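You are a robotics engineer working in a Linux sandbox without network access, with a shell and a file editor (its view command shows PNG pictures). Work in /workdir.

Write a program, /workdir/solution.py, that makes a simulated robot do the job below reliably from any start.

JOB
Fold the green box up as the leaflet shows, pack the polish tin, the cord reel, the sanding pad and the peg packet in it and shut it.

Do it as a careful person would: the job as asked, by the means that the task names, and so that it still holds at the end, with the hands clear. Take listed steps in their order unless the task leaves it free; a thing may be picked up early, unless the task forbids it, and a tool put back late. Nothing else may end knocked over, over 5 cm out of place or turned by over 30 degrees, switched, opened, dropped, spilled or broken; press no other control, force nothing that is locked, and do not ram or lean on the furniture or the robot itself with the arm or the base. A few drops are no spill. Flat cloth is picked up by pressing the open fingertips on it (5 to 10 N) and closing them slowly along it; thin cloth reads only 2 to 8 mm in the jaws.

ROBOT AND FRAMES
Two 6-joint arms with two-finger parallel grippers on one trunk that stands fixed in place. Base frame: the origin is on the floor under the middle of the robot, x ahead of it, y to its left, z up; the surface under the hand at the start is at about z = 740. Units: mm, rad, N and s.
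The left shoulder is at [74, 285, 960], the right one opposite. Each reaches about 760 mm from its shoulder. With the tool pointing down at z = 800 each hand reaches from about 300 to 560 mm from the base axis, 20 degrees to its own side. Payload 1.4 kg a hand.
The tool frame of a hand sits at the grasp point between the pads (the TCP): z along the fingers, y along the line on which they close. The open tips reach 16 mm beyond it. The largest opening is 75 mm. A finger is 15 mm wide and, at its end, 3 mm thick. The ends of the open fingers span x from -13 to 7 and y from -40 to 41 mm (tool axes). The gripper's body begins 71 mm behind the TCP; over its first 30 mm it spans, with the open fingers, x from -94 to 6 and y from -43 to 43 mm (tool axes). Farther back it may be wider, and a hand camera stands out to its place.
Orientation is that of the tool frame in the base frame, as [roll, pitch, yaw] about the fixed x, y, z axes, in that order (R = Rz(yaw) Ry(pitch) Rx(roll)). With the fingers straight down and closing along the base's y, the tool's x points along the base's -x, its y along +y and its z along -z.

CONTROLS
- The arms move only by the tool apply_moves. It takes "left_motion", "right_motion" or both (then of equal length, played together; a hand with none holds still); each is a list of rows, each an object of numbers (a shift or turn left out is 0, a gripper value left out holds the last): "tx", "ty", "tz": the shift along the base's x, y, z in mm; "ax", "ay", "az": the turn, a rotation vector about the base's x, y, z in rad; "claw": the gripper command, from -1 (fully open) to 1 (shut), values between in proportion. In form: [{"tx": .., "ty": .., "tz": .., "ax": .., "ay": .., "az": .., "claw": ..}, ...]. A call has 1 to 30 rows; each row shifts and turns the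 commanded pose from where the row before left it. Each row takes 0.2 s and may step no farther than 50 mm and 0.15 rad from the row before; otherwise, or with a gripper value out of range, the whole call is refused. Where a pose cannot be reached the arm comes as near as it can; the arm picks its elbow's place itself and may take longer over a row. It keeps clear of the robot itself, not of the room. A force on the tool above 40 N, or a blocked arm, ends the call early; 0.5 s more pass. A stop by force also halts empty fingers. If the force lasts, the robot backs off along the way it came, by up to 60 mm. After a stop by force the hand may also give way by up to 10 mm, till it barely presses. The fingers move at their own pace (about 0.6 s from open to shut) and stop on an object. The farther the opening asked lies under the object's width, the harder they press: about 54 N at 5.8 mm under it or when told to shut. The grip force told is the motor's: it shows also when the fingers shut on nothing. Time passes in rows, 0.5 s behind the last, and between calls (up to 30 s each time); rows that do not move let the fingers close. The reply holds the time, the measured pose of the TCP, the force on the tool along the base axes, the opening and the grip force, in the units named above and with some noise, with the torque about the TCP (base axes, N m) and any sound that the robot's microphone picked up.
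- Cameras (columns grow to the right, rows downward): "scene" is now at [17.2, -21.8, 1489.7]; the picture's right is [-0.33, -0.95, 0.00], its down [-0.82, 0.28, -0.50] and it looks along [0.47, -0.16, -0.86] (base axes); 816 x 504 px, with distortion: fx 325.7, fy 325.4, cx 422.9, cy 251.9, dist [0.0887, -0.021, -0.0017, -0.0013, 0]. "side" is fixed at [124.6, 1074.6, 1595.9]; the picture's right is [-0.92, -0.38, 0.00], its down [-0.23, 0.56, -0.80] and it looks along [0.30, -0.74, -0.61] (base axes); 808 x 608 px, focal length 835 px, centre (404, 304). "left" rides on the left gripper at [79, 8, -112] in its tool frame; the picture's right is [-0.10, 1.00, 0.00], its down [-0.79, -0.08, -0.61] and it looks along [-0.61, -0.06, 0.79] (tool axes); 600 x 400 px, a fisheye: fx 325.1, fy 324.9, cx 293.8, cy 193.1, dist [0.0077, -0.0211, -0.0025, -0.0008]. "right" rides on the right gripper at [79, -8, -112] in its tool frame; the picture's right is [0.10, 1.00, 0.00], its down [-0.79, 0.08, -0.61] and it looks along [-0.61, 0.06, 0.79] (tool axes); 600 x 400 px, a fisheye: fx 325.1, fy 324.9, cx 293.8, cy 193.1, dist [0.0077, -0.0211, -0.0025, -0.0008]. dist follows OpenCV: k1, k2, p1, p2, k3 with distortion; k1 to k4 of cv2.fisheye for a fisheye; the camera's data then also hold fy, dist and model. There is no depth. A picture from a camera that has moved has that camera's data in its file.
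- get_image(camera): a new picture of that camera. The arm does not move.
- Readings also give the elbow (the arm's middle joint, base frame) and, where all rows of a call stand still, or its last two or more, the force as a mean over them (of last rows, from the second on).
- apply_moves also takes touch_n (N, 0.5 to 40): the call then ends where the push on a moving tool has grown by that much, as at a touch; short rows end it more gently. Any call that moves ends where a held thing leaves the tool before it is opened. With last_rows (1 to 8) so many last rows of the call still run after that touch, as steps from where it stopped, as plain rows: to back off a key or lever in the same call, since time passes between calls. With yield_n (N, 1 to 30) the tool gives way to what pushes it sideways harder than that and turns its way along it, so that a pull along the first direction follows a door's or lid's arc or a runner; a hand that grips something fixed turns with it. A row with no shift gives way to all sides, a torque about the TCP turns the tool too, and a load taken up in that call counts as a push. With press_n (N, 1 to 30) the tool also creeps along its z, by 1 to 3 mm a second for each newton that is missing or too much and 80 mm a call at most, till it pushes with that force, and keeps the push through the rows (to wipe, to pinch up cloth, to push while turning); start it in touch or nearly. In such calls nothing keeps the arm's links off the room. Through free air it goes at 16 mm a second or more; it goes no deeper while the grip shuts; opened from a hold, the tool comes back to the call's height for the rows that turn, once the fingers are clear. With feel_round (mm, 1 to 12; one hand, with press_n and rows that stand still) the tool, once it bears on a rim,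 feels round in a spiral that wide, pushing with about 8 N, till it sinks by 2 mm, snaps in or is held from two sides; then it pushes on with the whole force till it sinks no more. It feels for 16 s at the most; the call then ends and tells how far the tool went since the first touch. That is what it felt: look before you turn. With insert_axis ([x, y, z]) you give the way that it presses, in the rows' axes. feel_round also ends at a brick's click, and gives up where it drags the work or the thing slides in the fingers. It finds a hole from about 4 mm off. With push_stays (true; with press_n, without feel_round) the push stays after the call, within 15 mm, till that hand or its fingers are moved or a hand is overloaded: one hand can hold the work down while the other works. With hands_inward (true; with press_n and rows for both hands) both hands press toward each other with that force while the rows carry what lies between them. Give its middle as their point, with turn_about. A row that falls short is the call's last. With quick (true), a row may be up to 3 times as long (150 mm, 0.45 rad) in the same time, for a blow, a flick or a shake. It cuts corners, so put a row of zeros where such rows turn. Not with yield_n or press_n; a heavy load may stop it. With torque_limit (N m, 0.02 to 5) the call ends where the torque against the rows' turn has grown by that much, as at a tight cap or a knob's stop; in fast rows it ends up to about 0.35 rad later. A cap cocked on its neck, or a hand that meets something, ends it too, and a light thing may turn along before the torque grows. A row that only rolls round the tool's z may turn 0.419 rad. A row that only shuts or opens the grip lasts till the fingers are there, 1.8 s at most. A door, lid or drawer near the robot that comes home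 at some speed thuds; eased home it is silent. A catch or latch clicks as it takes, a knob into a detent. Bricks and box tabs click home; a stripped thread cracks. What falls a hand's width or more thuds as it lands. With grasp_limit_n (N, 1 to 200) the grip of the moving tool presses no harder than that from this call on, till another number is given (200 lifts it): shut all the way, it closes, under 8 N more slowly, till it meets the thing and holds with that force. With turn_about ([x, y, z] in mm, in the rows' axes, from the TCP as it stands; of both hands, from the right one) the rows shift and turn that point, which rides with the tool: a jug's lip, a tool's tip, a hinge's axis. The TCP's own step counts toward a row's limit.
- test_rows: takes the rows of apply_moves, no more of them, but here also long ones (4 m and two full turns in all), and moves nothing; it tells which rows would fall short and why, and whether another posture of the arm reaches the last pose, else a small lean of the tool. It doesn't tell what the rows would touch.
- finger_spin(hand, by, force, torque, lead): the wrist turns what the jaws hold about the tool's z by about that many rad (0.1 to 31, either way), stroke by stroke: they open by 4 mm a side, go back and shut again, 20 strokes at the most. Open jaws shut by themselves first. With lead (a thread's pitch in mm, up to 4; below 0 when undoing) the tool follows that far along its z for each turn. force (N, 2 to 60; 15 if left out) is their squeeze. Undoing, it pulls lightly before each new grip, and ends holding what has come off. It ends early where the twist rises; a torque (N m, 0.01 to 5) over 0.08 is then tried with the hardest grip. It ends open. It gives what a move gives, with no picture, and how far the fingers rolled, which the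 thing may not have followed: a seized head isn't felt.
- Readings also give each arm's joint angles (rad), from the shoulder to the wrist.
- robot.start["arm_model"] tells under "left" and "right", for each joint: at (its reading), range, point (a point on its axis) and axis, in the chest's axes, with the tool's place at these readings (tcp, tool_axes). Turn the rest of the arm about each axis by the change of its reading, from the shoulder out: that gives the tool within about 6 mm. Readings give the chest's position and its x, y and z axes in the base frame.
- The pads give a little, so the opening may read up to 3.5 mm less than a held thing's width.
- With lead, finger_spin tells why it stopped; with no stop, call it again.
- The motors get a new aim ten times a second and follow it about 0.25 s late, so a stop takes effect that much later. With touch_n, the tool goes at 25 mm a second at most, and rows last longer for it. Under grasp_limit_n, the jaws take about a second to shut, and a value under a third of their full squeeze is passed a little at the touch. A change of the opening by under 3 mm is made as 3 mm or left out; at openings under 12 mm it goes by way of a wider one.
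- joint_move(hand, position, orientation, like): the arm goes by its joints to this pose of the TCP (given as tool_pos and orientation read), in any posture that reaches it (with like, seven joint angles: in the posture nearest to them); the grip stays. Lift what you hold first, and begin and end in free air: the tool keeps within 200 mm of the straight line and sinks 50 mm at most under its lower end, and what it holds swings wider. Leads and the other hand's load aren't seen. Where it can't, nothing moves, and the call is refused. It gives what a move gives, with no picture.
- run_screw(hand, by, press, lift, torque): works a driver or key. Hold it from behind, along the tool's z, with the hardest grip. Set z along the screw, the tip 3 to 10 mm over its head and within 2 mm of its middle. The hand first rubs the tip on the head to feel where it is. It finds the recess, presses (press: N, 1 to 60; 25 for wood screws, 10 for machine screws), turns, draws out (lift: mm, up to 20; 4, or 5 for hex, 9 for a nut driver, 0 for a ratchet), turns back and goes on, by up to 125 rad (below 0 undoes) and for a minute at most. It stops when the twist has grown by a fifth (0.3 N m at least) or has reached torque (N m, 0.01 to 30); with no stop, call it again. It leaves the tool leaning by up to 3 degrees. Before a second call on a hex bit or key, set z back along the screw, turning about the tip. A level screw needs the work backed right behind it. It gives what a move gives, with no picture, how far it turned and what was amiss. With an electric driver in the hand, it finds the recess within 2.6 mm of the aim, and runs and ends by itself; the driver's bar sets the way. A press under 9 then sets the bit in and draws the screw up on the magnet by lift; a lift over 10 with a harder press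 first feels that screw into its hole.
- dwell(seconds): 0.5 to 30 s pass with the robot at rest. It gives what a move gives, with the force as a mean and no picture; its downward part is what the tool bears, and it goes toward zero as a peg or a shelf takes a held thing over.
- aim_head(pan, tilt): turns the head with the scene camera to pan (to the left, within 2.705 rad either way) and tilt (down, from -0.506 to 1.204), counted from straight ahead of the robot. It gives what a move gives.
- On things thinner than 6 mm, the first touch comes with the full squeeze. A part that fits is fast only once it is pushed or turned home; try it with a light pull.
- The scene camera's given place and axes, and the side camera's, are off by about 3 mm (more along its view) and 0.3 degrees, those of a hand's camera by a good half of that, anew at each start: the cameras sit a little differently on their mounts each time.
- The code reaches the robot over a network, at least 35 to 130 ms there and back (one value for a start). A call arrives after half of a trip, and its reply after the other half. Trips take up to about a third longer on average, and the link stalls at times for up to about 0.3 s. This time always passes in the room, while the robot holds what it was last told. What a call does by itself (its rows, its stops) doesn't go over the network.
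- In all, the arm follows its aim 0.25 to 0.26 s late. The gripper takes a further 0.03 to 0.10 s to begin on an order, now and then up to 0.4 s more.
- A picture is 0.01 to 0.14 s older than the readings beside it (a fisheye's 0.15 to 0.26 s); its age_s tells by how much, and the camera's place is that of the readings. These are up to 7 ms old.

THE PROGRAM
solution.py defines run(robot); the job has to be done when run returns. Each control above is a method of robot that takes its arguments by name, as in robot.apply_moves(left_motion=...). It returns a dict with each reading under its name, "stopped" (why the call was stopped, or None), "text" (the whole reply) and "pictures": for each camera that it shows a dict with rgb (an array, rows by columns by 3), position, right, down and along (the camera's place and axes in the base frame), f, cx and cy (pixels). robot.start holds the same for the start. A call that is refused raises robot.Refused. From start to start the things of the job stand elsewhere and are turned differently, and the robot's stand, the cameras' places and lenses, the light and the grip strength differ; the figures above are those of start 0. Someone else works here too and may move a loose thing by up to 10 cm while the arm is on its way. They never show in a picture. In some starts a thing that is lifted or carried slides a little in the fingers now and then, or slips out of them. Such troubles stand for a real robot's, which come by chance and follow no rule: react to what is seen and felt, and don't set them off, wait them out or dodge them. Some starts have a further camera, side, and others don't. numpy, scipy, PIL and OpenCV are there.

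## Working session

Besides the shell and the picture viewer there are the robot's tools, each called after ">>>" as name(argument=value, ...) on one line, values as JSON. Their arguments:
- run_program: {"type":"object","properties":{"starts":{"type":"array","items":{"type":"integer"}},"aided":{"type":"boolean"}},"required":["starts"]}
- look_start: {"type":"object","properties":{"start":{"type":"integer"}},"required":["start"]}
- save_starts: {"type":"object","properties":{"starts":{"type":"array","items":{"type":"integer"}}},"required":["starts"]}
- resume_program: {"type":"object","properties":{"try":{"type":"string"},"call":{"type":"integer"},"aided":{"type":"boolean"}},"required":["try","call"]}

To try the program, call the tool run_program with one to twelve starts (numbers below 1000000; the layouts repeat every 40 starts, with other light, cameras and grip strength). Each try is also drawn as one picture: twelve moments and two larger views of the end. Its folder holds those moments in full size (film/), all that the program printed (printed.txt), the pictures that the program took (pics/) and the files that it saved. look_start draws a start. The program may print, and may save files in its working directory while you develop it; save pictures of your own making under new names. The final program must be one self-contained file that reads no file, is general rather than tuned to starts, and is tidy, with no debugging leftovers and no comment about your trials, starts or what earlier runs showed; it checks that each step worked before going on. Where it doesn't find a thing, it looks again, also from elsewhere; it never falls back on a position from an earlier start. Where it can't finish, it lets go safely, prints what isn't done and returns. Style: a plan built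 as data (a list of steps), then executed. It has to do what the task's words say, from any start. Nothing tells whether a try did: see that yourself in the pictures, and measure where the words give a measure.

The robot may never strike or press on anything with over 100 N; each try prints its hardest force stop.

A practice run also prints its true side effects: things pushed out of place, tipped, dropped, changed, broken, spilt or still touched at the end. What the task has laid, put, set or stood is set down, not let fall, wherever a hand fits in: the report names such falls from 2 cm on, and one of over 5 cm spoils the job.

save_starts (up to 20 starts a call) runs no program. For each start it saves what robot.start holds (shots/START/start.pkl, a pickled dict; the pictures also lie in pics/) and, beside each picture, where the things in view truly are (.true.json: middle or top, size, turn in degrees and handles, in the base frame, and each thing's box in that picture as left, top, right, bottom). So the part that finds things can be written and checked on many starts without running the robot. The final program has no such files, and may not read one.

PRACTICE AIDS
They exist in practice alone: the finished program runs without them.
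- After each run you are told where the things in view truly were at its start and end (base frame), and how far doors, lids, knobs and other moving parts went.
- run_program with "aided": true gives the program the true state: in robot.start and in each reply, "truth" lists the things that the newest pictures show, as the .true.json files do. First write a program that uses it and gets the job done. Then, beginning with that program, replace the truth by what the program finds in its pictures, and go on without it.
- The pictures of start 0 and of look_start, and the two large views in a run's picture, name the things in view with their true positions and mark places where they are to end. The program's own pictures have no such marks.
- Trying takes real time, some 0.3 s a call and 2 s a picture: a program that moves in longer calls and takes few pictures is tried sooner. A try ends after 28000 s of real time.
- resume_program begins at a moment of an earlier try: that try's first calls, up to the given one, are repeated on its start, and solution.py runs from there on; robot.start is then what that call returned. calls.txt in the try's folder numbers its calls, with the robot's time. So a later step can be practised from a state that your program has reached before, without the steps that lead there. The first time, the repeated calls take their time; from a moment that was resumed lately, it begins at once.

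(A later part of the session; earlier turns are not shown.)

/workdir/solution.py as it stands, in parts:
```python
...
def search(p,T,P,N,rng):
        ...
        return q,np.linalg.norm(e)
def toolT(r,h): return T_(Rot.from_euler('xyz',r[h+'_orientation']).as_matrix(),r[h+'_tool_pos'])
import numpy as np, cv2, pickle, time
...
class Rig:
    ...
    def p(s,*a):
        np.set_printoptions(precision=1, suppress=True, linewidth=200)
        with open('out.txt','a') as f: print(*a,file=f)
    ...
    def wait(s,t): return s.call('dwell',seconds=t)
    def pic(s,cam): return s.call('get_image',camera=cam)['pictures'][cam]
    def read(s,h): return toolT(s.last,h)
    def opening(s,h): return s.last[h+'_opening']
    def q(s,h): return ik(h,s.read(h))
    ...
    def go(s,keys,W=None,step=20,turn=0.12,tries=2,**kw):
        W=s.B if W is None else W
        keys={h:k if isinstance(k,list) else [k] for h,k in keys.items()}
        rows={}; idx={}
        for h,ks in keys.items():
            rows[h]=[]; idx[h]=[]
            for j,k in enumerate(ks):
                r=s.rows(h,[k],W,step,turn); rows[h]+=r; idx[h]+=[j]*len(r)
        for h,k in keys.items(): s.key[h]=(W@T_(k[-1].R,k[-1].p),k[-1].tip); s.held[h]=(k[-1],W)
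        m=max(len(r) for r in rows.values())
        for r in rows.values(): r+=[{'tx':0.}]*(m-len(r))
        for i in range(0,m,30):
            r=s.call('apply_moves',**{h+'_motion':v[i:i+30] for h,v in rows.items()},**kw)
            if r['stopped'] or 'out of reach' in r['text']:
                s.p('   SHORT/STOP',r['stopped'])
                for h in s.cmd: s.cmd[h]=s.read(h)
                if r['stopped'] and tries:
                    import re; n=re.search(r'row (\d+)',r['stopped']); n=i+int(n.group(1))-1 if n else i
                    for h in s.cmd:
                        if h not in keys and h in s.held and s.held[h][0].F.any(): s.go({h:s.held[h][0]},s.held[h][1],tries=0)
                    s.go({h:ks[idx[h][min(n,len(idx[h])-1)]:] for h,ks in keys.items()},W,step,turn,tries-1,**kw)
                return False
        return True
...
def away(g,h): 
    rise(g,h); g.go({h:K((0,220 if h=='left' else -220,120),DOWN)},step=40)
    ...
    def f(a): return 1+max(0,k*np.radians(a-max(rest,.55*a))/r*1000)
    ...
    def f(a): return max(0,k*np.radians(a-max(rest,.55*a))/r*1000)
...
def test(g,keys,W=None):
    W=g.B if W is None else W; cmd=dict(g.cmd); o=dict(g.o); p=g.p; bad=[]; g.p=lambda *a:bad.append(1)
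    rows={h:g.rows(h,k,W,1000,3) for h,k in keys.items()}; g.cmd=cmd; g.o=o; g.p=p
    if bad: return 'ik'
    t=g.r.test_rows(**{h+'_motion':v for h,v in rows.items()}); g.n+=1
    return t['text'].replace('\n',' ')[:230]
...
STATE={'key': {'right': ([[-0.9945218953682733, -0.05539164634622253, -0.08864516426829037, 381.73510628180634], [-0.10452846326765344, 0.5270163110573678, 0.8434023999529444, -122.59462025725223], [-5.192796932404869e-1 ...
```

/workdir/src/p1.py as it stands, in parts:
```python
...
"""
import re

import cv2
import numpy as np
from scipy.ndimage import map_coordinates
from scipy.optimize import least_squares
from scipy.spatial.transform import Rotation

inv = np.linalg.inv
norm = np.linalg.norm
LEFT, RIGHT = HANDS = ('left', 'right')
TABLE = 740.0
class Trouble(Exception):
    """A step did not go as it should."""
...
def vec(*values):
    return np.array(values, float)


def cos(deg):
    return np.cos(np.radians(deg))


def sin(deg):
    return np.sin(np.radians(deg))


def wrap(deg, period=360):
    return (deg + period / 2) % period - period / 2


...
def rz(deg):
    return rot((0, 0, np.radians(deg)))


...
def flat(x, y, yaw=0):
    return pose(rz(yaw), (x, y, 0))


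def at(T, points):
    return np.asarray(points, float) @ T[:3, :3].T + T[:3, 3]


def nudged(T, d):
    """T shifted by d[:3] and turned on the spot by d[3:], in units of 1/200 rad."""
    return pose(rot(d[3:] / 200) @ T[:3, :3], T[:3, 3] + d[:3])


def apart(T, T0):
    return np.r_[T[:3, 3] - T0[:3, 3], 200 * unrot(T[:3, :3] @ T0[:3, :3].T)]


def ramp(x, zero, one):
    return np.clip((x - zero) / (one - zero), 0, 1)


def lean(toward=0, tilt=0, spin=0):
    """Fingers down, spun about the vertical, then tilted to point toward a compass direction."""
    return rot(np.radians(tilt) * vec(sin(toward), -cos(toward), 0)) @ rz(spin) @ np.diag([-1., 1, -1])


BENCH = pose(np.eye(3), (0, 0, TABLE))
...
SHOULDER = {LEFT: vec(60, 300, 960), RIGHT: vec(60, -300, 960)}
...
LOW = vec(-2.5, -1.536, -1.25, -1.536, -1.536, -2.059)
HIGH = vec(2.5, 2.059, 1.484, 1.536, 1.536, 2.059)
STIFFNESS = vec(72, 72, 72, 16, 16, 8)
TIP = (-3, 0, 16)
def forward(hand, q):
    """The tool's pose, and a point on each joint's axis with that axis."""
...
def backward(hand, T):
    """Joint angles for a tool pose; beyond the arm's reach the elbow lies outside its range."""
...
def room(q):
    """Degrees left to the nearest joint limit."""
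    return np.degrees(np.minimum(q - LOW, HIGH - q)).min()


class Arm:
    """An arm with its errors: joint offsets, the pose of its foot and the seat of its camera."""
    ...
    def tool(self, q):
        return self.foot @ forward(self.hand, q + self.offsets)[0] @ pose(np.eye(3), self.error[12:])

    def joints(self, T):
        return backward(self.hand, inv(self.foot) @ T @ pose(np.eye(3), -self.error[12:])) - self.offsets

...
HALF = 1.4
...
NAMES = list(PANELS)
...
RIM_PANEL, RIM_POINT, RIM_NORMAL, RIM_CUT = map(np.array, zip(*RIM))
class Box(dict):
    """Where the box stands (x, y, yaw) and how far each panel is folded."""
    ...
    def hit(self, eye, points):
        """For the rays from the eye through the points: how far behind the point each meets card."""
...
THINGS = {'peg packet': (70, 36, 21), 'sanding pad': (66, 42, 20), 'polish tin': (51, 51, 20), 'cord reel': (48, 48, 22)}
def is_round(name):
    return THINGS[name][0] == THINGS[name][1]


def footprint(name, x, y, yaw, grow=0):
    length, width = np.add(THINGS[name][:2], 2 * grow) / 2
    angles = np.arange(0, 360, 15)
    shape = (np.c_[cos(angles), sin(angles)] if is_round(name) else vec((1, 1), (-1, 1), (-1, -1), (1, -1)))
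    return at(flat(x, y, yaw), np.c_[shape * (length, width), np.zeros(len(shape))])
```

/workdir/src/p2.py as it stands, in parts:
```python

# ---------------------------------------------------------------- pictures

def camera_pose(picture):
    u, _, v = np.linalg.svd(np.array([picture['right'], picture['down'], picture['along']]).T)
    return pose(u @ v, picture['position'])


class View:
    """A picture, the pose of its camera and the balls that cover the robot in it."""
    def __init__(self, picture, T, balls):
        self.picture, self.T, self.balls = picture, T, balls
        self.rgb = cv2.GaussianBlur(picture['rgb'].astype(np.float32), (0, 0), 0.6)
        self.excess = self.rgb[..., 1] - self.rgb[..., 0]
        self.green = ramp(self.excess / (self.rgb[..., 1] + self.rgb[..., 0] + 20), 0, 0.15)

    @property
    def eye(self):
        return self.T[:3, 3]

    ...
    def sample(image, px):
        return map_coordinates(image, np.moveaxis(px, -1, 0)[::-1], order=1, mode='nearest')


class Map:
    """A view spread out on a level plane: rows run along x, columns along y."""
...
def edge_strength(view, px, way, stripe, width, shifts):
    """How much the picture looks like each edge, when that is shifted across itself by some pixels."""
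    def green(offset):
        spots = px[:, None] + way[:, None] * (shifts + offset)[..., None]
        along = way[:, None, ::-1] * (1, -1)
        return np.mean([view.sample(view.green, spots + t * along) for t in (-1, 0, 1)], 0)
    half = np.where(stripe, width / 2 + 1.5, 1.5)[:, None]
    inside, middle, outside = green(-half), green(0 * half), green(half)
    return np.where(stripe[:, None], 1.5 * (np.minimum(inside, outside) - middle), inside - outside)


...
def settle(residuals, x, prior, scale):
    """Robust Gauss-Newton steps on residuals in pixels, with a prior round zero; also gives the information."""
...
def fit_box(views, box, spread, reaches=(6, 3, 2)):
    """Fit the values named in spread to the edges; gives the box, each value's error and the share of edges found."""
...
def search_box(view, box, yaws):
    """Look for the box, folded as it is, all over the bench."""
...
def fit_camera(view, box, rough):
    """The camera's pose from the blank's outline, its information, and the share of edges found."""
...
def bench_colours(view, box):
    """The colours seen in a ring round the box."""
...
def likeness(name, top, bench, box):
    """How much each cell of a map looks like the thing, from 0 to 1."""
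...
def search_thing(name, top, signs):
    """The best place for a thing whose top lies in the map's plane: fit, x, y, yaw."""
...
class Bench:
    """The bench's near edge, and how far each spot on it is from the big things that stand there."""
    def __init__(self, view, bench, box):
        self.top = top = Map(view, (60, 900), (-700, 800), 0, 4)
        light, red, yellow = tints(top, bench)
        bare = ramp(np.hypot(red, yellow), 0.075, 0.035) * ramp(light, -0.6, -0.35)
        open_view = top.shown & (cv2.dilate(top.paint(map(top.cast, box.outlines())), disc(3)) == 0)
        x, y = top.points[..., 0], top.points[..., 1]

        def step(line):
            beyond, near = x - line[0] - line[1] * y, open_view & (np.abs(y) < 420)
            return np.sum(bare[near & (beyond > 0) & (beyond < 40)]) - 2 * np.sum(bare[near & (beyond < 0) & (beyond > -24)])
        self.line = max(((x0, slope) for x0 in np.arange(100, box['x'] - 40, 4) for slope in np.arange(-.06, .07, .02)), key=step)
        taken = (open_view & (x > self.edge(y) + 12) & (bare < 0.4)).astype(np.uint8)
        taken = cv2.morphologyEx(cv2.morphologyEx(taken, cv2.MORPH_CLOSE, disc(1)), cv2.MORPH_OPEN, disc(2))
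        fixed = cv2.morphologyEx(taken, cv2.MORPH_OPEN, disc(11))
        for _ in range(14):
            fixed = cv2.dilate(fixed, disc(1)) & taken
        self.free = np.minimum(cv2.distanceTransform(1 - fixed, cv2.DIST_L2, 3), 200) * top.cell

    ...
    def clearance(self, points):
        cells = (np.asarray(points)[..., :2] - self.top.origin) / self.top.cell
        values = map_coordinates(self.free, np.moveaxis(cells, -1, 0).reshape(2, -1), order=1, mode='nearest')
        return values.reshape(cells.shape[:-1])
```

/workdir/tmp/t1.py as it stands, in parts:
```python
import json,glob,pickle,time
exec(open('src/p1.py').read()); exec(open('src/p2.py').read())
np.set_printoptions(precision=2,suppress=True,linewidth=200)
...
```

View /workdir/tmp/a.png

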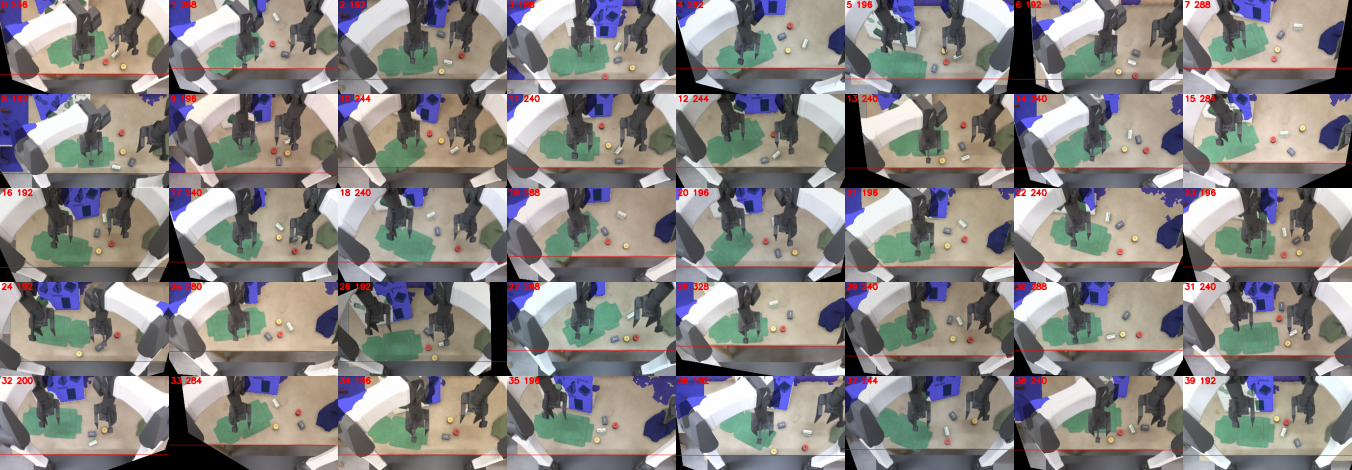

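```bash
cd /workdir; python3 - <<'E'
s=open('src/p1.py').read()
s=s.replace("import re\n\nimport cv2","import copy\nimport re\nfrom itertools import product\n\nimport cv2").replace("from scipy.ndimage import map_coordinates\nfrom scipy.optimize import least_squares\n","from scipy.ndimage import map_coordinates, minimum_filter\n")
open('src/p1.py','w').write(s)
s=open('src/p2.py').read()
s=s.replace("self.free = np.minimum(cv2.distanceTransform(1 - fixed, cv2.DIST_L2, 3), 200) * top.cell",
"outside, inside = (np.minimum(cv2.distanceTransform(mask, cv2.DIST_L2, 3), 200) for mask in (1 - fixed, fixed))\n        self.free = (outside - inside) * top.cell")
s=s.replace("self.top = top = Map(view, (60, 900), (-700, 800), 0, 4)","top = Map(view, (60, 900), (-700, 800), 0, 4)\n        self.origin, self.cell = top.origin, top.cell")
s=s.replace("(np.asarray(points)[..., :2] - self.top.origin) / self.top.cell","(np.asarray(points)[..., :2] - self.origin) / self.cell")
s=s.replace("""        self.green = ramp(self.excess / (self.rgb[..., 1] + self.rgb[..., 0] + 20), 0, 0.15)
""","""        self.hue = self.excess / (self.rgb[..., 1] + self.rgb[..., 0] + 20)
        self.green = ramp(self.hue, 0, 0.15)
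""")
s=s.replace("""    def green(offset):
        spots = px[:, None] + way[:, None] * (shifts + offset)[..., None]
        along = way[:, None, ::-1] * (1, -1)
        return np.mean([view.sample(view.green, spots + t * along) for t in (-1, 0, 1)], 0)
    half = np.where(stripe, width / 2 + 1.5, 1.5)[:, None]
    inside, middle, outside = green(-half), green(0 * half), green(half)
    return np.where(stripe[:, None], 1.5 * (np.minimum(inside, outside) - middle), inside - outside)
""","""    def hue(offset):
        spots = px[:, None] + way[:, None] * (shifts + offset)[..., None]
        along = way[:, None, ::-1] * (1, -1)
        return np.mean([view.sample(view.hue, spots + t * along) for t in (-1, 0, 1)], 0)
    half = np.where(stripe, width / 2 + 1.5, 1.5)[:, None]
    inside, middle, outside = hue(-half), hue(0 * half), hue(half)
    beside = np.minimum(inside, outside)
    dip = (beside - middle) / np.minimum(0.04 * width, 0.15).clip(0.03)[:, None] * ramp(beside, 0.05, 0.12)
    return np.where(stripe[:, None], np.minimum(dip, 1.5), ramp(inside, 0, 0.15) - ramp(outside, 0, 0.15))
""")
open('src/p2.py','w').write(s)
E
cat > src/p3.py <<'E'


# ---------------------------------------------------------------- the robot

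class Key:
    """A place in some frame for a point of the hand, with the hand's turn, its opening and its push."""

    def __init__(self, frame, p, R, opening=None, push=(0, 0, 0), tip=TIP, rows=1, grip=False):
        self.p, self.R, self.push = at(frame, p), frame[:3, :3] @ R, frame[:3, :3] @ push
        self.opening, self.tip, self.rows, self.grip = opening, vec(*tip), rows, grip

    @property
    def pose(self):
        return pose(self.R, self.p - self.R @ self.tip)

    def but(self, shift=0, **changes):
        key = copy.copy(self)
        vars(key).update(changes, p=self.p + shift)
        return key

    def over(self, height, **changes):
        """The same key at a height above the bench, with no push."""
        return self.but(vec(0, 0, TABLE + height - self.p[2]), **{'push': np.zeros(3), 'rows': 1, **changes})


class Dropped(Trouble):
    """What a hand held has left it."""


class Rig:
    """The robot, with what is known of its errors, of the bench and of the things on it."""

    def __init__(self, robot):
        self.robot, self.reading = robot, dict(robot.start)
        self.arms = {hand: Arm(hand, inv(self.read(hand)) @ camera_pose(robot.start['pictures'][hand])) for hand in HANDS}
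        self.command = {hand: self.read(hand) for hand in HANDS}
        self.jaws = {hand: self.opening(hand) for hand in HANDS}
        self.last = {hand: Key(self.read(hand), (0, 0, 0), np.eye(3), tip=(0, 0, 0)) for hand in HANDS}
        self.head_error, self.sightings, self.placements, self.colours = np.zeros(6), [], [], {}
        self.box, self.bench, self.things, self.packed, self.sounds = Box(x=400, y=100), None, {}, set(), []

    def call(self, control, **arguments):
        reply = getattr(self.robot, control)(**arguments)
        self.reading.update(reply)
        self.sounds += re.findall(r'click', reply['text'])
        return reply

    def wait(self, seconds):
        self.call('dwell', seconds=seconds)

    def read(self, hand):
        return pose(Rotation.from_euler('xyz', self.reading[hand + '_orientation']).as_matrix(), self.reading[hand + '_tool_pos'])

    def opening(self, hand):
        return self.reading[hand + '_opening']

    def miss(self, hand, key):
        """How far the hand's point is short of the key."""
        return key.p - at(self.arms[hand].tool(backward(hand, self.read(hand))), key.tip)

    # ------------------------------------------------------------ moving

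    def aim(self, hand, key):
        """The joint angles to ask for: the soft joints give the push when they are held back from them."""
        q = self.arms[hand].joints(key.pose)
        T, points, axes = forward(hand, q)
        return np.clip(q + np.cross(axes, at(T, key.tip) - points) @ key.push / 1000 / STIFFNESS, LOW, HIGH)

    def path(self, hand, start, key, count):
        """Poses from start to the key: the tool goes straight and turns as the joints would take it."""
        q0, q1, poses = backward(hand, start), self.aim(hand, key), [start]
        goal = forward(hand, q1)[0]
        for t in np.linspace(0, 1, count + 1)[1:]:
            T = pose(forward(hand, q0 + t * (q1 - q0))[0][:3, :3], start[:3, 3] + t * (goal - start)[:3, 3])
            poses.append(forward(hand, np.clip(backward(hand, T), LOW, HIGH))[0])
        return poses[-1], np.array([apart(b, a) / (1, 1, 1, 200, 200, 200) for a, b in zip(poses, poses[1:])])

    def rows(self, keys, step):
        """The rows that take each hand to its key, all in the same time."""
        count = max(key.rows for key in keys.values())
        while True:
            paths = {hand: self.path(hand, self.command[hand], key, count) for hand, key in keys.items()}
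            size = max(max(norm(s[:3]) / step, norm(s[3:]) / 0.12) for _, steps in paths.values() for s in steps)
            if size <= 1:
                break
            count = int(np.ceil(count * size))
        rows = {}
        for hand, key in keys.items():
            self.command[hand], steps = paths[hand]
            rows[hand] = [dict(zip(('tx', 'ty', 'tz', 'ax', 'ay', 'az'), s.tolist())) for s in steps]
            if key.grip or key.opening is not None:
                openings = np.zeros(count) if key.grip else np.linspace(self.jaws[hand], key.opening, count + 1)[1:]
                for row, opening in zip(rows[hand], openings):
                    row['claw'] = float(np.clip(1 - opening / 37.5, -1, 1))
                self.jaws[hand] = openings[-1]
            self.last[hand] = key
        return rows

    def go(self, hand, *keys, **options):
        self.together([{hand: key} for key in keys], **options)

    def together(self, stages, step=20, retries=2, **options):
        """Take the hands through the stages, each a key for every hand that moves; after a stop, go on from there."""
        hands = list(stages[0])
        for hand in hands:
            if self.last[hand].grip:
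                self.jaws[hand] = self.opening(hand)
        parts = [self.rows(stage, step) for stage in stages]
        stage_of = [i for i, part in enumerate(parts) for _ in part[hands[0]]]
        rows = {hand + '_motion': [row for part in parts for row in part[hand]] for hand in hands}
        for first in range(0, len(stage_of), 30):
            reply = self.call('apply_moves', **{name: r[first:first + 30] for name, r in rows.items()}, **options)
            if reply['stopped']:
                return self.go_on(stages, stage_of, first, reply['stopped'], step, retries, options)
            if 'out of reach' in reply['text']:
                self.sync(*hands)
                raise Trouble('a place is out of reach')

    def go_on(self, stages, stage_of, first, why, step, retries, options):
        self.sync(*HANDS)
        for hand in HANDS:
            if hand in stages[0]:
                self.jaws[hand] = self.opening(hand)
            elif self.last[hand].push.any():
                self.go(hand, self.last[hand], retries=0)
        if not retries:
            raise (Dropped if 'left the tool' in why else Trouble)(why)
        row = re.search(r'row (\d+)', why)
        stage = stage_of[min(first + (int(row.group(1)) - 1 if row else 0), len(stage_of) - 1)]
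        self.together(stages[stage:], step, retries - 1, **options)

    def sync(self, *hands):
        """In free air: count further moves from where the hands have got to, which takes out their sag."""
        for hand in hands:
            self.command[hand] = self.read(hand)

    def hover(self, hand, key, height, **changes):
        self.go(hand, key.over(height, **changes), step=40)
        self.sync(hand)

    def lift(self, hand, height=110):
        """Ease the push off and go straight up."""
        key = self.last[hand].but(push=np.zeros(3), opening=None, grip=False, rows=3)
        if key.p[2] < TABLE + height:
            self.go(hand, key.but(vec(0, 0, 4)), key.over(height), step=25)

    def park(self, *hands):
        for hand in hands:
            self.lift(hand)
            key = Key(BENCH, (280, 1.4 * SHOULDER[hand][1], 170), lean(0, 10), 75)
            if norm(key.p - self.last[hand].p) > 1:
                self.go(hand, key, step=45)

    def servo(self, hand, keys, bias=0, passes=2, mask=1, limit=25, gain=0.9, **options):
        """Go through the keys, shifted by a bias that grows by what the hand falls short of the last."""
        for _ in range(passes):
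            self.go(hand, *[key.but(bias) for key in keys], **options)
            keys, miss = keys[-1:], self.miss(hand, keys[-1])
            miss = mask @ miss if np.ndim(mask) else miss
            bias = np.clip(bias + gain * miss, -limit, limit)
            if norm(miss) < 2:
                break
        return bias

    def fits(self, hand, key, margin=6):
        """Whether the arm reaches the key and keeps off the big things on the bench there."""
        q = self.arms[hand].joints(key.pose)
        if room(q) < margin:
            return False
        balls = self.arms[hand].balls(q, 75)
        return (self.bench.clearance(balls) > balls[:, 3] - 0.35 * (balls[:, 2] - TABLE)).all()

    def allowed(self, hand, *keys):
        """Whether the robot itself finds nothing in the way of these keys."""
        start, rows = self.command[hand], []
        for key in keys:
            start, steps = self.path(hand, start, key, 2)
            rows += [dict(zip(('tx', 'ty', 'tz', 'ax', 'ay', 'az'), s.tolist())) for s in steps]
        return 'short by' not in self.call('test_rows', **{hand + '_motion': rows})['text']

    # ------------------------------------------------------------ looking

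    def camera(self, name, given):
        """Where a camera truly is, from the place that the robot gives for it."""
        if name == 'scene':
            return nudged(given, self.head_error)
        return self.arms[name].camera(backward(name, given @ inv(self.arms[name].mount)))

    def look(self, name):
        picture = self.call('get_image', camera=name)['pictures'][name]
        balls = [arm.balls(backward(hand, self.read(hand)), self.opening(hand))[:-3 if hand == name else None]
                 for hand, arm in self.arms.items()]
        return View(picture, self.camera(name, camera_pose(picture)), np.concatenate(balls))

    def sight(self, name, rough=False):
        """Note where a camera is in relation to the box, for the calibration."""
        view = self.look(name)
        T, information, share = fit_camera(view, self.box, rough)
        if share < 0.6:
            return False
        weights = inv(np.linalg.cholesky(0.5 * inv(information) + 0.09 * np.eye(6)))
        self.sightings.append((name, camera_pose(view.picture), len(self.placements) - 1, T, weights))
        self.colours.setdefault(name, []).extend(bench_colours(view, self.box)[::10])
        return True

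    def adjust(self):
        """Fit the arms' and the head's errors, and the box's places, to all the sightings."""
        def residuals(x):
            self.arms[LEFT].error, self.arms[RIGHT].error, self.head_error = x[:15], x[15:30], x[30:36]
            moves = [box.frame @ flat(*d) @ inv(box.frame) for box, d in zip(self.placements, x[36:].reshape(-1, 3))]
            return np.concatenate([weights @ apart(self.camera(name, given), moves[i] @ T)
                                   for name, given, i, T, weights in self.sightings])
        x = np.r_[self.arms[LEFT].error, self.arms[RIGHT].error, self.head_error, np.zeros(3 * len(self.placements))]
        spread = np.r_[Arm.SPREAD, Arm.SPREAD, [4] * 3, [1.3] * 3, [30] * 3 * len(self.placements)]
        for scale in (20, 2):
            x, _ = settle(residuals, x, spread, scale)
        residuals(x)
        box = self.placements[-1]
        (px, py, _), yaw = at(box.frame, (*x[-3:-1], 0)), box['yaw'] + x[-1]
        return box.but({'x': px, 'y': py, 'yaw': yaw})

    def colour(self, name):
        return np.median(self.colours[name], 0)

    def track(self, *hands, **_):
        """Bring the box's place up to date."""
        views = [self.look(name) for name in ('scene', *hands)]
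        box, share = self.follow(views, self.box)
        if share < 0.55:
            yaws = self.box['yaw'] + np.arange(-60, 61, 6)
            box, share = max((box, share), self.follow(views, search_box(views[0], self.box, yaws)[1]), key=lambda fit: fit[1])
        if share < 0.35:
            raise Trouble('the box is not seen')
        self.box = box
        return views

    @staticmethod
    def follow(views, box):
        spread = {'x': 10, 'y': 10, 'yaw': 4, **{name: 4 for name in NAMES if box[name]}}
        box, _, share = fit_box(views, box, spread)
        return box, share

    def spot(self, name, camera, view, x, y):
        """Look for a thing on the bench within x and y; gives its place, or None."""
        top = Map(view, x, y, THINGS[name][2], 2)
        signs = (2 * likeness(name, top, self.colour(camera), self.box) - 1) * top.shown
        free = (top.points[..., 0] > self.bench.edge(top.points[..., 1]) - 20) & (self.bench.clearance(top.points) > -10)
        score, *place = search_thing(name, top, np.where(free, signs, np.minimum(signs, 0)))
        return vec(*place) if score > 0.5 else None
E
cat > src/p4.py <<'E'


# ---------------------------------------------------------------- getting ready

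def survey(rig):
    """Find the blank, the bench's edge and what else stands there."""
    rig.park(*HANDS)
    for pan, tilt in ((0, 1.0), (0.4, 0.9), (-0.4, 0.9)):
        rig.call('aim_head', pan=pan, tilt=tilt)
        view = rig.look('scene')
        fits = [rig.follow([view], search_box(view, rig.box, np.arange(start, start + 180, 6))[1]) for start in (-90, 90)]
        box, share = max(fits, key=lambda fit: fit[1])
        if share > 0.6:
            rig.box, rig.colours['scene'] = box.but({'yaw': wrap(box['yaw'])}), list(bench_colours(view, box))
            rig.bench = Bench(view, rig.colour('scene'), box)
            return
    raise Trouble('the blank is not found')


def viewpoints(rig, hand, count):
    """Postures, as unlike each other as can be, in which a hand's camera has a good view of the blank."""
    arm, chance, found = rig.arms[hand], np.random.default_rng(len(rig.sightings)), []
    for u, v, far, toward, tilt, spin in chance.uniform((-60, -120, 170, -180, 0, -110), (60, 260, 300, 180, 40, 110), (2500, 6)):
        R = lean(toward, tilt, spin)
        along = R @ arm.mount[:3, 2]
        key = Key(np.eye(4), at(rig.box.frame, (u, v, 0)) - far * along + R @ (TIP - arm.mount[:3, 3]), R, 75)
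        wrist = at(key.pose, (-44, 0, -166))
        if along[2] < -0.6 and 70 < key.p[2] - TABLE < 150 and min(key.p[0], wrist[0]) > 250 and \
                wrist[1] * np.sign(SHOULDER[hand][1]) > -130 and rig.fits(hand, key, 12):
            found.append((arm.joints(key.pose), key))
    chosen = found[:1]
    while len(chosen) < min(count, len(found)):
        chosen.append(max(found, key=lambda view: min(norm(view[0] - q) for q, _ in chosen)))
    return [key for _, key in sorted(chosen, key=lambda view: view[0][5])]


def calibrate(rig, count):
    """Learn the errors of the arms and the head by looking at the flat blank, whose shape is known."""
    rig.park(*HANDS)
    rig.track()
    known = len(rig.sightings)
    rig.placements.append(rig.box)
    rig.sight('scene')
    for hand in HANDS:
        for key in viewpoints(rig, hand, count):
            if rig.allowed(hand, key):
                rig.go(hand, key, key.but(rows=2), step=40)
                seen = sum(sighting[0] == hand for sighting in rig.sightings)
                if rig.sight(hand, rough=seen < 4) and seen < 4:
                    rig.adjust()
        rig.park(hand)
    before, box = rig.box, rig.adjust()
    rig.track()
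    if norm(apart(rig.box.frame, box.frame)) > 6:
        del rig.sightings[known:]
        raise Trouble('the blank has moved')
    if min(sum(sighting[0] == hand for sighting in rig.sightings) for hand in HANDS) < count * 0.6:
        raise Trouble('too few views of the blank')


# ---------------------------------------------------------------- moving the box

WORK_Y = 25
PRESS_POINTS = ((0, -165), (0, -50), (0, 50), (0, 170), (0, 265))


def work_x(rig, overhang=0):
    """Where the box is best worked on; further in if the fingers need the bench so far before its middle."""
    edge = rig.bench.edge(WORK_Y)
    return max(np.clip(edge + 160, 350, 392), edge + 97, edge + overhang)


def route(rig, x):
    """Places by which the box can be slid to its work place, clear of what stands there and safely on the bench."""
    box, middle = rig.box, vec(0, 60, 0)
    X, Y = np.meshgrid(np.arange(200, 661, 15.), np.arange(-100, 501, 15.), indexing='ij')
    grid = np.stack([X, Y, 0 * X], -1)
    rim = box.but({'x': 0, 'y': 0, 'yaw': 0}).place(RIM_PANEL, RIM_POINT)[::8] - middle
    ends = at(box.frame, middle), at(flat(x, WORK_Y), middle)
    options = []
    for turn in (-wrap(box['yaw']), -wrap(box['yaw']) + 360 * np.sign(wrap(box['yaw']))):
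        count = int(max(abs(turn) / 10, norm((ends[1] - ends[0])[:2]) / 25)) + 1
        cost, totals = norm((grid - ends[0])[..., :2], axis=-1) ** 2, []
        for t in np.linspace(0, 1, count + 1)[1:]:
            points = grid[:, :, None] + rim @ rz(box['yaw'] + t * turn).T
            faults = (25 - rig.bench.clearance(points).min(-1), rig.bench.edge(Y) + 85 - X, 130 - points[..., 0].min(-1))
            totals.append(cost)
            cost = minimum_filter(cost, 5) + sum(np.maximum(fault, 0) ** 2 for fault in faults) + 30 + \
                norm((grid - ends[0] - t * (ends[1] - ends[0]))[..., :2], axis=-1) ** 2 / 100
        spots = [ends[1]]
        for total in totals[:0:-1]:
            near = np.abs(grid - spots[-1])[..., :2].max(-1) < 38
            spots.append(grid[near][total[near].argmin()])
        yaws = box['yaw'] + turn * np.linspace(0, 1, count + 1)[1:]
        frames = [BENCH @ flat(*spot[:2], yaw) @ flat(*-middle[:2]) for spot, yaw in zip(spots[::-1], yaws)]
        options.append((cost[norm((grid - ends[1])[..., :2], axis=-1) < 12].min(), [box.frame] + frames))
    return min(options, key=lambda option: option[0])[1]


def presses(rig, hand, frames):
    """Ways for a hand to press on the box: for each, its keys along the route as far as it can follow."""
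    ways = []
    for (u, v), spin, tilt in product(PRESS_POINTS, range(0, 360, 30), (0, 25)):
        if rig.box['inner wall'] and v < -100:
            continue
        keys = []
        for frame in frames:
            key = Key(frame, (u, v, 2 * HALF), lean(spin, tilt, spin), 40, tip=(-3 + tilt / 3, 0, 16))
            if key.p[0] < max(rig.bench.edge(key.p[1]) + 40, 260 + 2 * tilt) or not rig.fits(hand, key, 10):
                break
            keys.append(key)
        if len(keys) > 1:
            ways.append(keys)
    return ways


def gap(rig, left, right):
    a, b = (rig.arms[hand].balls(rig.arms[hand].joints(key.pose), 40) for hand, key in zip(HANDS, (left, right)))
    return (norm(a[:, None, :3] - b[:, :3], axis=-1) - a[:, None, 3] - b[:, 3]).min()


def choose_stroke(rig, frames):
    """Two hands steer the box best; one will do where the other does not reach."""
    ways = {hand: presses(rig, hand, frames) for hand in HANDS}

    def ease(hand, keys):
        return min(room(rig.arms[hand].joints(key.pose)) for key in (keys[0], keys[-1])) / 100 - (1 + keys[0].R[2, 2]) * 2

    for hand in HANDS:
        ways[hand] = [(len(keys) + ease(hand, keys), keys) for keys in ways[hand]]
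    choices = [(0.5 * score, {hand: keys}) for hand in HANDS for score, keys in ways[hand]]
    for (a, left), (b, right) in product(*ways.values()):
        if norm(left[0].p - right[0].p) > 200:
            choices.append((min(a, b) + 0.1 * max(a, b), {LEFT: left, RIGHT: right}))
    for _, choice in sorted(choices, key=lambda choice: -choice[0]):
        stages = [dict(zip(choice, keys)) for keys in zip(*choice.values())]
        if len(choice) == 1 or all(gap(rig, *stage.values()) > 15 for stage in (stages[0], stages[len(stages) // 2], stages[-1])):
            return stages
    raise Trouble('the box is out of reach')


def slide(rig, stages, force):
    """Press the fingertips on something and draw it along the keys."""
    def pushing(stage, toward):
        ways = {hand: toward[hand].p - key.p for hand, key in stage.items()}
        return {hand: key.but(push=force * (0.4 * ways[hand] / (norm(ways[hand]) + 3) - (0, 0, 1)), rows=3)
                for hand, key in stage.items()}

    for hand, key in stages[0].items():
        rig.hover(hand, key, key.p[2] - TABLE + 75)
    rig.together([{hand: key.but(vec(0, 0, 6)) for hand, key in stages[0].items()}, pushing(stages[0], stages[0])])
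    rig.together([pushing(*pair) for pair in zip(stages, stages[1:])] +
                 [{hand: key.but(push=pushing(*stages[-2:])[hand].push, rows=3) for hand, key in stages[-1].items()}], step=12)
    rig.together([pushing(stages[-1], stages[-1])])
    for hand in stages[0]:
        rig.lift(hand)


def place_box(rig, overhang=0):
    """Slide the box to where both hands can work on it."""
    x = work_x(rig, overhang)
    for _ in range(10):
        if abs(rig.box['x'] - x - 2) < 10 and abs(rig.box['y'] - WORK_Y) < 25 and abs(wrap(rig.box['yaw'])) < 5:
            return
        frames = route(rig, x + 2)
        stages = choose_stroke(rig, frames)
        rig.park(*[hand for hand in HANDS if hand not in stages[0]])
        slide(rig, stages, 12)
        end = frames[len(stages) - 1]
        rig.box = rig.box.but({'x': end[0, 3], 'y': end[1, 3], 'yaw': np.degrees(np.arctan2(end[1, 0], end[0, 0]))})
        rig.park(*HANDS)
        rig.track()
    raise Trouble('the box will not slide to its place')


# ---------------------------------------------------------------- moving the things

GRASP = (0, 0, 13)


def find_things(rig):
    """Bring the places of the things that are not packed up to date; missing ones are looked for by the hand's camera too."""
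    rig.park(*HANDS)
    view = rig.look('scene')
    places = {name: rig.spot(name, 'scene', view, (140, 840), (-600, 500)) for name in THINGS if name not in rig.packed}
    for x, y in product((300, 480), (-420, -220, -20)):
        missing = [name for name, place in places.items() if place is None]
        key = Key(BENCH, (x, y, 140), lean(0, 10 if x < 400 else 25), 75)
        if missing and rig.fits(RIGHT, key):
            rig.go(RIGHT, key, key.but(rows=2), step=40)
            view = rig.look(RIGHT)
            places.update({name: rig.spot(name, RIGHT, view, (x - 120, x + 360), (y - 220, y + 220)) for name in missing})
    rig.things = {name: place for name, place in places.items() if place is not None}


def outline_gap(points, name, place):
    """How near some points come to a thing."""
    hull = footprint(name, *place)[:, :2].astype(np.float32)
    return -max(cv2.pointPolygonTest(hull, (float(x), float(y)), True) for x, y, *_ in points)


def fingers_free(rig, name, key):
    """Whether the open fingers come down clear of the other things and of the box."""
    points = at(key.pose, [(x, side * (key.opening / 2 + y), 8) for x in (-22, -5, 10) for side in (-1, 1) for y in (0, 8)])
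    above = points + (0, 0, 300)
    return np.isinf(rig.box.hit(above.mean(0), points)).all() and \
        all(outline_gap(points, other, place) > 5 for other, place in rig.things.items() if other != name)


def find_grasp(rig, name, goals, tilts):
    """Keys to take a thing where it stands and to set it down at the first goal (a frame) that can be served."""
    x, y, yaw = rig.things[name]
    spins = sorted(range(-120, 121, 20) if is_round(name) else wrap(yaw, 180) + vec(-180, 0, 180), key=abs)
    for tilt, opening, spin in product(tilts, (75, THINGS[name][1] + 16), spins):
        take = Key(BENCH, (x, y, 8), lean(spin, tilt, spin), opening, tip=GRASP)
        if rig.fits(RIGHT, take) and rig.fits(RIGHT, take.over(85)) and fingers_free(rig, name, take):
            leaves = (Key(goal, (0, 0, 8), lean(0, tilt), tip=GRASP) for goal in goals)
            leave = next((key for key in leaves if rig.fits(RIGHT, key) and rig.fits(RIGHT, key.over(85))), None)
            if leave and rig.allowed(RIGHT, take.over(85), take, leave.over(85), leave):
                return take, leave
    return None


def carry(rig, name, grasp, height):
    """Take a thing, after a last look at it, and set it down."""
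    (take, leave), (x, y, yaw), width = grasp, rig.things[name], THINGS[name][1]
    rig.hover(RIGHT, take, 75)
    place = rig.spot(name, RIGHT, rig.look(RIGHT), (x - 110, x + 110), (y - 110, y + 110))
    if place is None:
        raise Trouble(f'the {name} is not where it was')
    shift, turn = vec(*place[:2] - (x, y), 0), 0 if is_round(name) else wrap(place[2] - yaw, 180)
    if norm(shift) > 15 or abs(turn) > 18:
        raise Trouble(f'the {name} has moved')
    take = take.but(shift, R=rz(turn / 2) @ take.R)
    rig.go(RIGHT, take.over(40), take.but(rows=3))
    rig.servo(RIGHT, [take])
    rig.go(RIGHT, rig.last[RIGHT].but(grip=True, rows=6), grasp_limit_n=15)
    if not width - 8 < rig.opening(RIGHT) < width + 4:
        raise Trouble(f'the {name} is not in the fingers')
    leave = leave.but(grip=True)
    rig.go(RIGHT, take.over(height, grip=True), leave.over(height), retries=0)
    rig.sync(RIGHT)
    rig.go(RIGHT, leave.but(vec(0, 0, 10)), leave.but(push=vec(0, 0, -1.5), rows=3), retries=0)
    rig.go(RIGHT, leave.but(grip=False, opening=rig.opening(RIGHT) + 11, rows=4), leave.over(110, grip=False))


def draw_nearer(rig, name):
    """Slide a thing that is too far to grasp toward the arm, by a fingertip on its top."""
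    x, y, _ = rig.things[name]
    start = vec(x, y, THINGS[name][2])
    toward = np.degrees(np.arctan2(y - SHOULDER[RIGHT][1], x - SHOULDER[RIGHT][0]))
    for tilt, length, turn in product((35, 45, 55), (130, 90, 50), (0, 25, -25, 50, -50, 75, -75)):
        points = start - np.linspace(0, length, 5)[:, None] * (cos(toward + turn), sin(toward + turn), 0)
        keys = [Key(BENCH, point, lean(toward, tilt, toward - 90 * np.sign(toward)), 0) for point in points]
        free = all(outline_gap(points[1:], other, place) > 50 for other, place in rig.things.items() if other != name)
        if free and box_gap(points[1:], [rig.box.frame]) > 45 and all(rig.fits(RIGHT, key) for key in keys + [keys[0].over(95)]):
            return slide(rig, [{RIGHT: key} for key in keys], 7)
    raise Trouble(f'the {name} is out of reach')


def box_gap(points, frames):
    """How near some points come to the flat blank at any of these places."""
    rim = np.concatenate([at(frame, RIM_POINT[::4]) for frame in frames])
    return norm(np.asarray(points)[:, None, :2] - rim[:, :2], axis=-1).min()


def in_the_way(rig, points, frames):
    """Whether some points lie where the box is to pass, or where the hands work round it."""
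    x, y = np.asarray(points).T[:2]
    return box_gap(points, frames) < 30 or \
        ((x > work_x(rig) - 175) & (x < work_x(rig, 156) + 185) & (y > WORK_Y - 310)).any()


def set_aside(rig, name, frames):
    """Move a thing to a free spot out of the way, where it can be taken well."""
    x, y, _ = rig.things[name]
    spots = [(sx, sy) for sx in range(340, 620, 15) for sy in range(-470, -300, 15)
             if sx > rig.bench.edge(sy) + 55 and rig.bench.clearance((sx, sy)) > 75
             and all(outline_gap([(sx, sy)], other, place) > 58 for other, place in rig.things.items() if other != name)
             and not in_the_way(rig, footprint(name, sx, sy, 0), frames)]
    spots.sort(key=lambda spot: np.hypot(spot[0] - x, 0.5 * (spot[1] - y)) + abs(spot[0] - 440))
    grasp = find_grasp(rig, name, [BENCH @ flat(*spot) for spot in spots], (10, 22, 0, -15, 33))
    if grasp:
        carry(rig, name, grasp, 45)
    else:
        draw_nearer(rig, name)


def clear_way(rig):
    """Set the things aside that lie where the box is to be worked on."""
    frames = route(rig, work_x(rig, 156))
    for _ in range(10):
        find_things(rig)
        names = [name for name, place in rig.things.items() if in_the_way(rig, footprint(name, *place), frames)]
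        if not names:
            return
        set_aside(rig, min(names, key=lambda name: norm(rig.things[name][:2] - SHOULDER[RIGHT][:2])), frames)
    raise Trouble('the things are still in the way')
E
cat > src/p9.py <<'E'


# ---------------------------------------------------------------- the plan

PLAN = [
    ('find the blank', survey),
    ('calibrate roughly', calibrate, 5),
    ('clear the way', clear_way),
    ('slide the blank to its place', place_box, 156),
    ('calibrate', calibrate, 10),
]
TRIES = 4


def let_go(rig):
    """Open whatever the hands hold, gently, and take them away."""
    for hand in HANDS:
        key = rig.last[hand]
        rig.last[hand] = key = key.but(-rig.miss(hand, key), push=np.zeros(3), rows=4)
        if key.grip:
            rig.go(hand, key.but(grip=False, opening=min(rig.opening(hand) + 14, 75)))
        rig.lift(hand)
    rig.park(*HANDS)


def attempt(rig, step, *arguments):
    """Carry out a step; after a trouble, free the hands, look and try again. Gives the trouble that stays, if any."""
    trouble = None
    for _ in range(TRIES):
        try:
            if trouble:
                let_go(rig)
                if rig.bench:
                    rig.track()
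            return step(rig, *arguments)
        except (Trouble, rig.robot.Refused) as error:
            trouble = error
    return trouble


def run(robot):
    rig = Rig(robot)
    for number, (title, *step) in enumerate(PLAN):
        trouble = attempt(rig, *step)
        if trouble:
            attempt(rig, let_go)
            print(f'Stopped: {trouble}. Not done:', '; '.join(title for title, *_ in PLAN[number:]))
            return
    print('The box is folded, packed and shut.')
E
cat > src/dev.py <<'E'


# ================================================================ DEV ONLY
import pickle, base64, zlib, time, traceback
np.set_printoptions(precision=1, suppress=True, linewidth=220)
D = dict(n=0, truth={}, t0=time.time())
KNOWN = ('time:', 'left_', 'right_', 'chest', 'head pan', 'left joints allow', 'right joints allow', 'taken', 'stops so far')
OLD = {'near': 'left', 'far': 'right'}
def P(*a):
    with open('out.txt', 'a') as f: print(f"[{D['n']}]", *a, file=f)
def tname(n):
    if n == 'tuck': return 'lid flap'
    w = n.split(); return ' '.join([OLD.get(w[0], w[0])] + w[1:]).replace('wing', 'lid wing')
def short(n): return ''.join(w[0] for w in n.split()) if ' ' in n else n[:3]
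def true_box():
    t = D['truth']; b = t.get('green box')
    if not b: return None
    return Box(x=b['centre'][0], y=b['centre'][1], yaw=b['yaw'], **{n: t[tname(n)]['now'] for n in NAMES[1:] if 'now' in t.get(tname(n), {})})
def tstr(rig):
    t = true_box()
    if not t: return ' '.join(f"{short(n)}={rig.box[n]:.0f}" for n in ['x', 'y', 'yaw'] + NAMES if rig.box[n])
    b = rig.box
    return f"at {t['x']:.0f},{t['y']:.0f},{t['yaw']:.0f} err {b['x']-t['x']:.1f},{b['y']-t['y']:.1f},{wrap(b['yaw']-t['yaw']):.1f} " + ' '.join(
        f"{short(n)}={t[n]:.0f}" + (f"({b[n]-t[n]:+.0f})" if abs(b[n] - t[n]) > 4 else '') for n in NAMES[1:] if abs(t[n]) > 3 or abs(b[n]) > 3)
_call = Rig.call
def call(self, control, **k):
    D['n'] += 1; r = _call(self, control, **k)
    for t in r.get('truth') or []: D['truth'][t['name'].replace('green box ', '')] = t
    for l in r['text'].split('\n'):
        if l and not any(l.startswith(x) for x in KNOWN) and (control != 'test_rows' or DEV.get('tests')): P('  TEXT', l[:170])
    return r
Rig.call = call
_look = Rig.look
def look(self, name):
    v = _look(self, name)
    if DEV.get('save'):
        pic = dict(v.picture); pic['rgb'] = None
        pickle.dump(dict(picture=pic, T=v.T, balls=v.balls, box=dict(self.box), true=dict(true_box() or {}), truth={k: D['truth'].get(k) for k in THINGS},
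                         colour=self.colour(name) if name in self.colours else None, step=D.get('step')), open(f"v{D['n']:04d}_{name}.pkl", 'wb'))
    return v
Rig.look = look
_track = Rig.track
def track(self, *a, **k):
    r = _track(self, *a, **k); P('  track', *a, tstr(self)); return r
Rig.track = track
_spot = Rig.spot
def spot(self, name, camera, *a):
    r = _spot(self, name, camera, *a); t = D['truth'].get(name)
    if r is None: P('  spot', name, camera, 'NONE')
    elif t:
        e = r - (*t['centre'][:2], t['yaw']); e[2] = 0 if is_round(name) else wrap(e[2], 180)
        if camera != 'scene' or np.abs(e).max() > 6: P('  spot', name, camera, r, 'err', e)
    return r
Rig.spot = spot
def traced(f):
    def g(rig, *a, **k):
        P(' ', f.__name__, *[x for x in a if isinstance(x, (str, int, float))])
        try: return f(rig, *a, **k)
        except Trouble as e: P('  TROUBLE in', f.__name__, e); raise
    return g
def state(rig): return {k: v for k, v in vars(rig).items() if k not in ('robot', 'reading')}
class U(pickle.Unpickler):
    def find_class(self, m, n): return globals()[n] if n in ('Arm', 'Box', 'Key', 'Bench') else super().find_class(m, n)
def plain(o):
    if isinstance(o, Box): return ('@Box', dict(o))
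    if isinstance(o, (Arm, Key, Bench)): return ('@' + type(o).__name__, plain(vars(o)))
    if isinstance(o, dict): return {k: plain(v) for k, v in o.items()}
    if isinstance(o, list): return [plain(v) for v in o]
    return o
def unplain(o):
    if isinstance(o, tuple) and len(o) == 2 and isinstance(o[0], str) and o[0].startswith('@'):
        if o[0] == '@Box': return Box(o[1])
        x = object.__new__(globals()[o[0][1:]]); vars(x).update(unplain(o[1])); return x
    if isinstance(o, dict): return {k: unplain(v) for k, v in o.items()}
    if isinstance(o, list): return [unplain(v) for v in o]
    return o
def run(robot):
    if 'STATE' in globals():
        st = pickle.loads(zlib.decompress(base64.b64decode(STATE))); D.update(st['D']); D['t0'] = time.time()
        rig = object.__new__(Rig); vars(rig).update(unplain(st['rig'])); rig.robot = robot; rig.reading = {**st['reading'], **robot.start}; first = st['number']
    else:
        rig = Rig(robot); first = 0
    for n in DEV.get('trace', ()): globals()[n] = traced(globals()[n])
    for number, (title, step, *a) in enumerate(PLAN):
        if number < first: continue
        open(f's{number:02d}_{D["n"]}.txt', 'wb').write(base64.b64encode(zlib.compress(pickle.dumps(dict(D=D, rig=plain(state(rig)), number=number,
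             reading={k: v for k, v in rig.reading.items() if k not in ('pictures', 'truth')})))))
        if number > DEV.get('last', 99): break
        P(f"=== {number} {title} t={rig.reading['time']:.0f} real={time.time()-D['t0']:.0f}"); D['step'] = title
        def logged(rig, *a):
            try: return step(rig, *a)
            except (Trouble, robot.Refused) as e: P('  TROUBLE', e); raise
        try: trouble = attempt(rig, logged, *a)
        except Exception: P('CRASH', traceback.format_exc()[-900:]); return
        if step is calibrate:
            P('  cal', len(rig.sightings), *[rig.arms[h].error for h in HANDS], rig.head_error)
        if step is survey: P('  edge', rig.bench.line, tstr(rig))
        if trouble: P('FAILED', title, trouble); return
    P('END', f"t={rig.reading['time']:.0f} real={time.time()-D['t0']:.0f}")
E
cat > mk.sh <<'E'
#!/bin/bash
# mk.sh "DEV dict" [run-prefix step]   |  mk.sh final
cd /workdir; cat src/p[1-9].py > solution.py
if [ "$1" != final ]; then echo "DEV = dict($1)" >> solution.py; cat src/dev.py >> solution.py; fi
if [ -n "$2" ]; then f=$(ls runs/$2*/s$(printf %02d $3)_*.txt); echo "STATE='$(cat $f)'" >> solution.py; echo $f; fi
python3 -m py_compile solution.py
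E
chmod +x mk.sh; ./mk.sh "save=1,tests=1,trace=('set_aside','draw_nearer','slide')"; python3 -m pyflakes solution.py 2>/dev/null | head
```

```text
(no output)
```

>>> run_program(starts=[0], aided=true)

```text
start 0: the program ran to its end; ended at 731 s after 402 calls; force stops 0; side effects: none; picture: runs/061_start0/film.png
truly, at the start (base frame, mm): green box middle [491.0, 34.0, 741.0], turned 16.0 degrees; polish tin middle [300.0, -296.0, 750.0], turned -79.0 degrees; green box inside top [491.0, 36.0, 743.0], turned 16.0 degrees; cord reel middle [340.0, -143.0, 751.0], turned 71.0 degrees; sanding pad middle [564.0, -209.0, 750.0], turned -50.0 degrees; peg packet middle [408.0, -226.0, 750.0], turned 135.0 degrees; green box left side middle [385.0, 3.0, 741.0], turned to 0.0 degrees (shut 90.0, open 0.0); green box left back ear middle [354.0, 109.0, 741.0], turned to 0.0 degrees (shut 90.0, open 0.0); green box left front ear middle [417.0, -105.0, 741.0], turned to -0.0 degrees (shut 90.0, open 0.0); green box left lid wing middle [333.0, 216.0, 741.0], turned to 0.0 degrees (shut 90.0, open 0.0); green box back wall middle [460.0, 141.0, 741.0], turned to -0.0 degrees (shut 90.0, open 0.0); green box inner wall middle [538.0, -124.0, 741.0], turned to 0.0 degrees (shut 90.0, open 0.0); green box wall top middle [530.0, -98.0, 741.0], turned to -0.0 degrees (shut 90.0, open 0.0); green box front wall middle [523.0, -72.0, 741.0], turned to -0.0 degrees (shut 90.0, open 0.0); green box lid middle [430.0, 242.0, 741.0], turned to 0.0 degrees (shut 90.0, open 0.0); green box right side middle [597.0, 66.0, 741.0], turned to 0.0 degrees (shut 90.0, open 0.0)
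truly, at the end (base frame, mm): green box middle [404.0, 21.0, 742.0], turned 1.0 degrees; polish tin middle [430.0, -322.0, 750.0], turned -79.0 degrees; green box inside top [404.0, 22.0, 743.0], turned 1.0 degrees; cord reel middle [432.0, -409.0, 751.0], turned 71.0 degrees; sanding pad middle [522.0, -320.0, 750.0], turned -1.0 degrees; peg packet middle [356.0, -365.0, 750.0], turned -180.0 degrees; green box lid flap middle [397.0, 338.0, 742.0], turned to 0.1 degrees (shut 90.0, open 0.0); green box left lid wing middle [299.0, 238.0, 742.0], turned to 0.1 degrees (shut 90.0, open 0.0); green box lid middle [399.0, 237.0, 741.0], turned to -0.0 degrees (shut 90.0, open 0.0); green box right lid wing middle [500.0, 242.0, 742.0], turned to 0.1 degrees (shut 90.0, open 0.0); green box left back ear middle [291.0, 129.0, 742.0], turned to 0.0 degrees (shut 90.0, open 0.0); green box inner wall middle [407.0, -144.0, 741.0], turned to 0.1 degrees (shut 90.0, open 0.0); green box back wall middle [401.0, 131.0, 741.0], turned to 0.0 degrees (shut 90.0, open 0.0); green work shorts middle [502.0, -664.0, 768.0], its own corners (two of the hem, then the upper outer ends) [[559.0, -610.0, 741.0], [540.0, -759.0, 741.0], [494.0, -699.0, 764.0], [437.0, -526.0, 742.0]], the middle of its top edge [505.0, -585.0, 766.0], 22% lying open; green box left front ear middle [295.0, -94.0, 742.0], turned to 0.0 degrees (shut 90.0, open 0.0); green box wall top middle [406.0, -117.0, 742.0], turned to -0.1 degrees (shut 90.0, open 0.0)
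truly, parts that move: green box left side turns from 90 (shut) to 0 (open) degrees: 0 at the start, 0 to 0 on the way, 0 at the end; green box left back ear turns from 90 (shut) to 0 (open) degrees: 0 at the start, 0 to 0 on the way, 0 at the end; green box left front ear turns from 90 (shut) to 0 (open) degrees: -0 at the start, -0 to -0 on the way, 0 at the end; green box left lid wing turns from 90 (shut) to 0 (open) degrees: 0 at the start, 0 to 0.1 on the way, 0.1 at the end; green box back wall turns from 90 (shut) to 0 (open) degrees: -0 at the start, -0.1 to -0 on the way, 0 at the end; green box inner wall turns from 90 (shut) to 0 (open) degrees: 0 at the start, 0 to 0.2 on the way, 0.1 at the end; green box wall top turns from 90 (shut) to 0 (open) degrees: -0 at the start, -0.1 to -0 on the way, -0.1 at the end; green box front wall turns from 90 (shut) to 0 (open) degrees: -0 at the start, -0.1 to 0.3 on the way, 0 at the end
```

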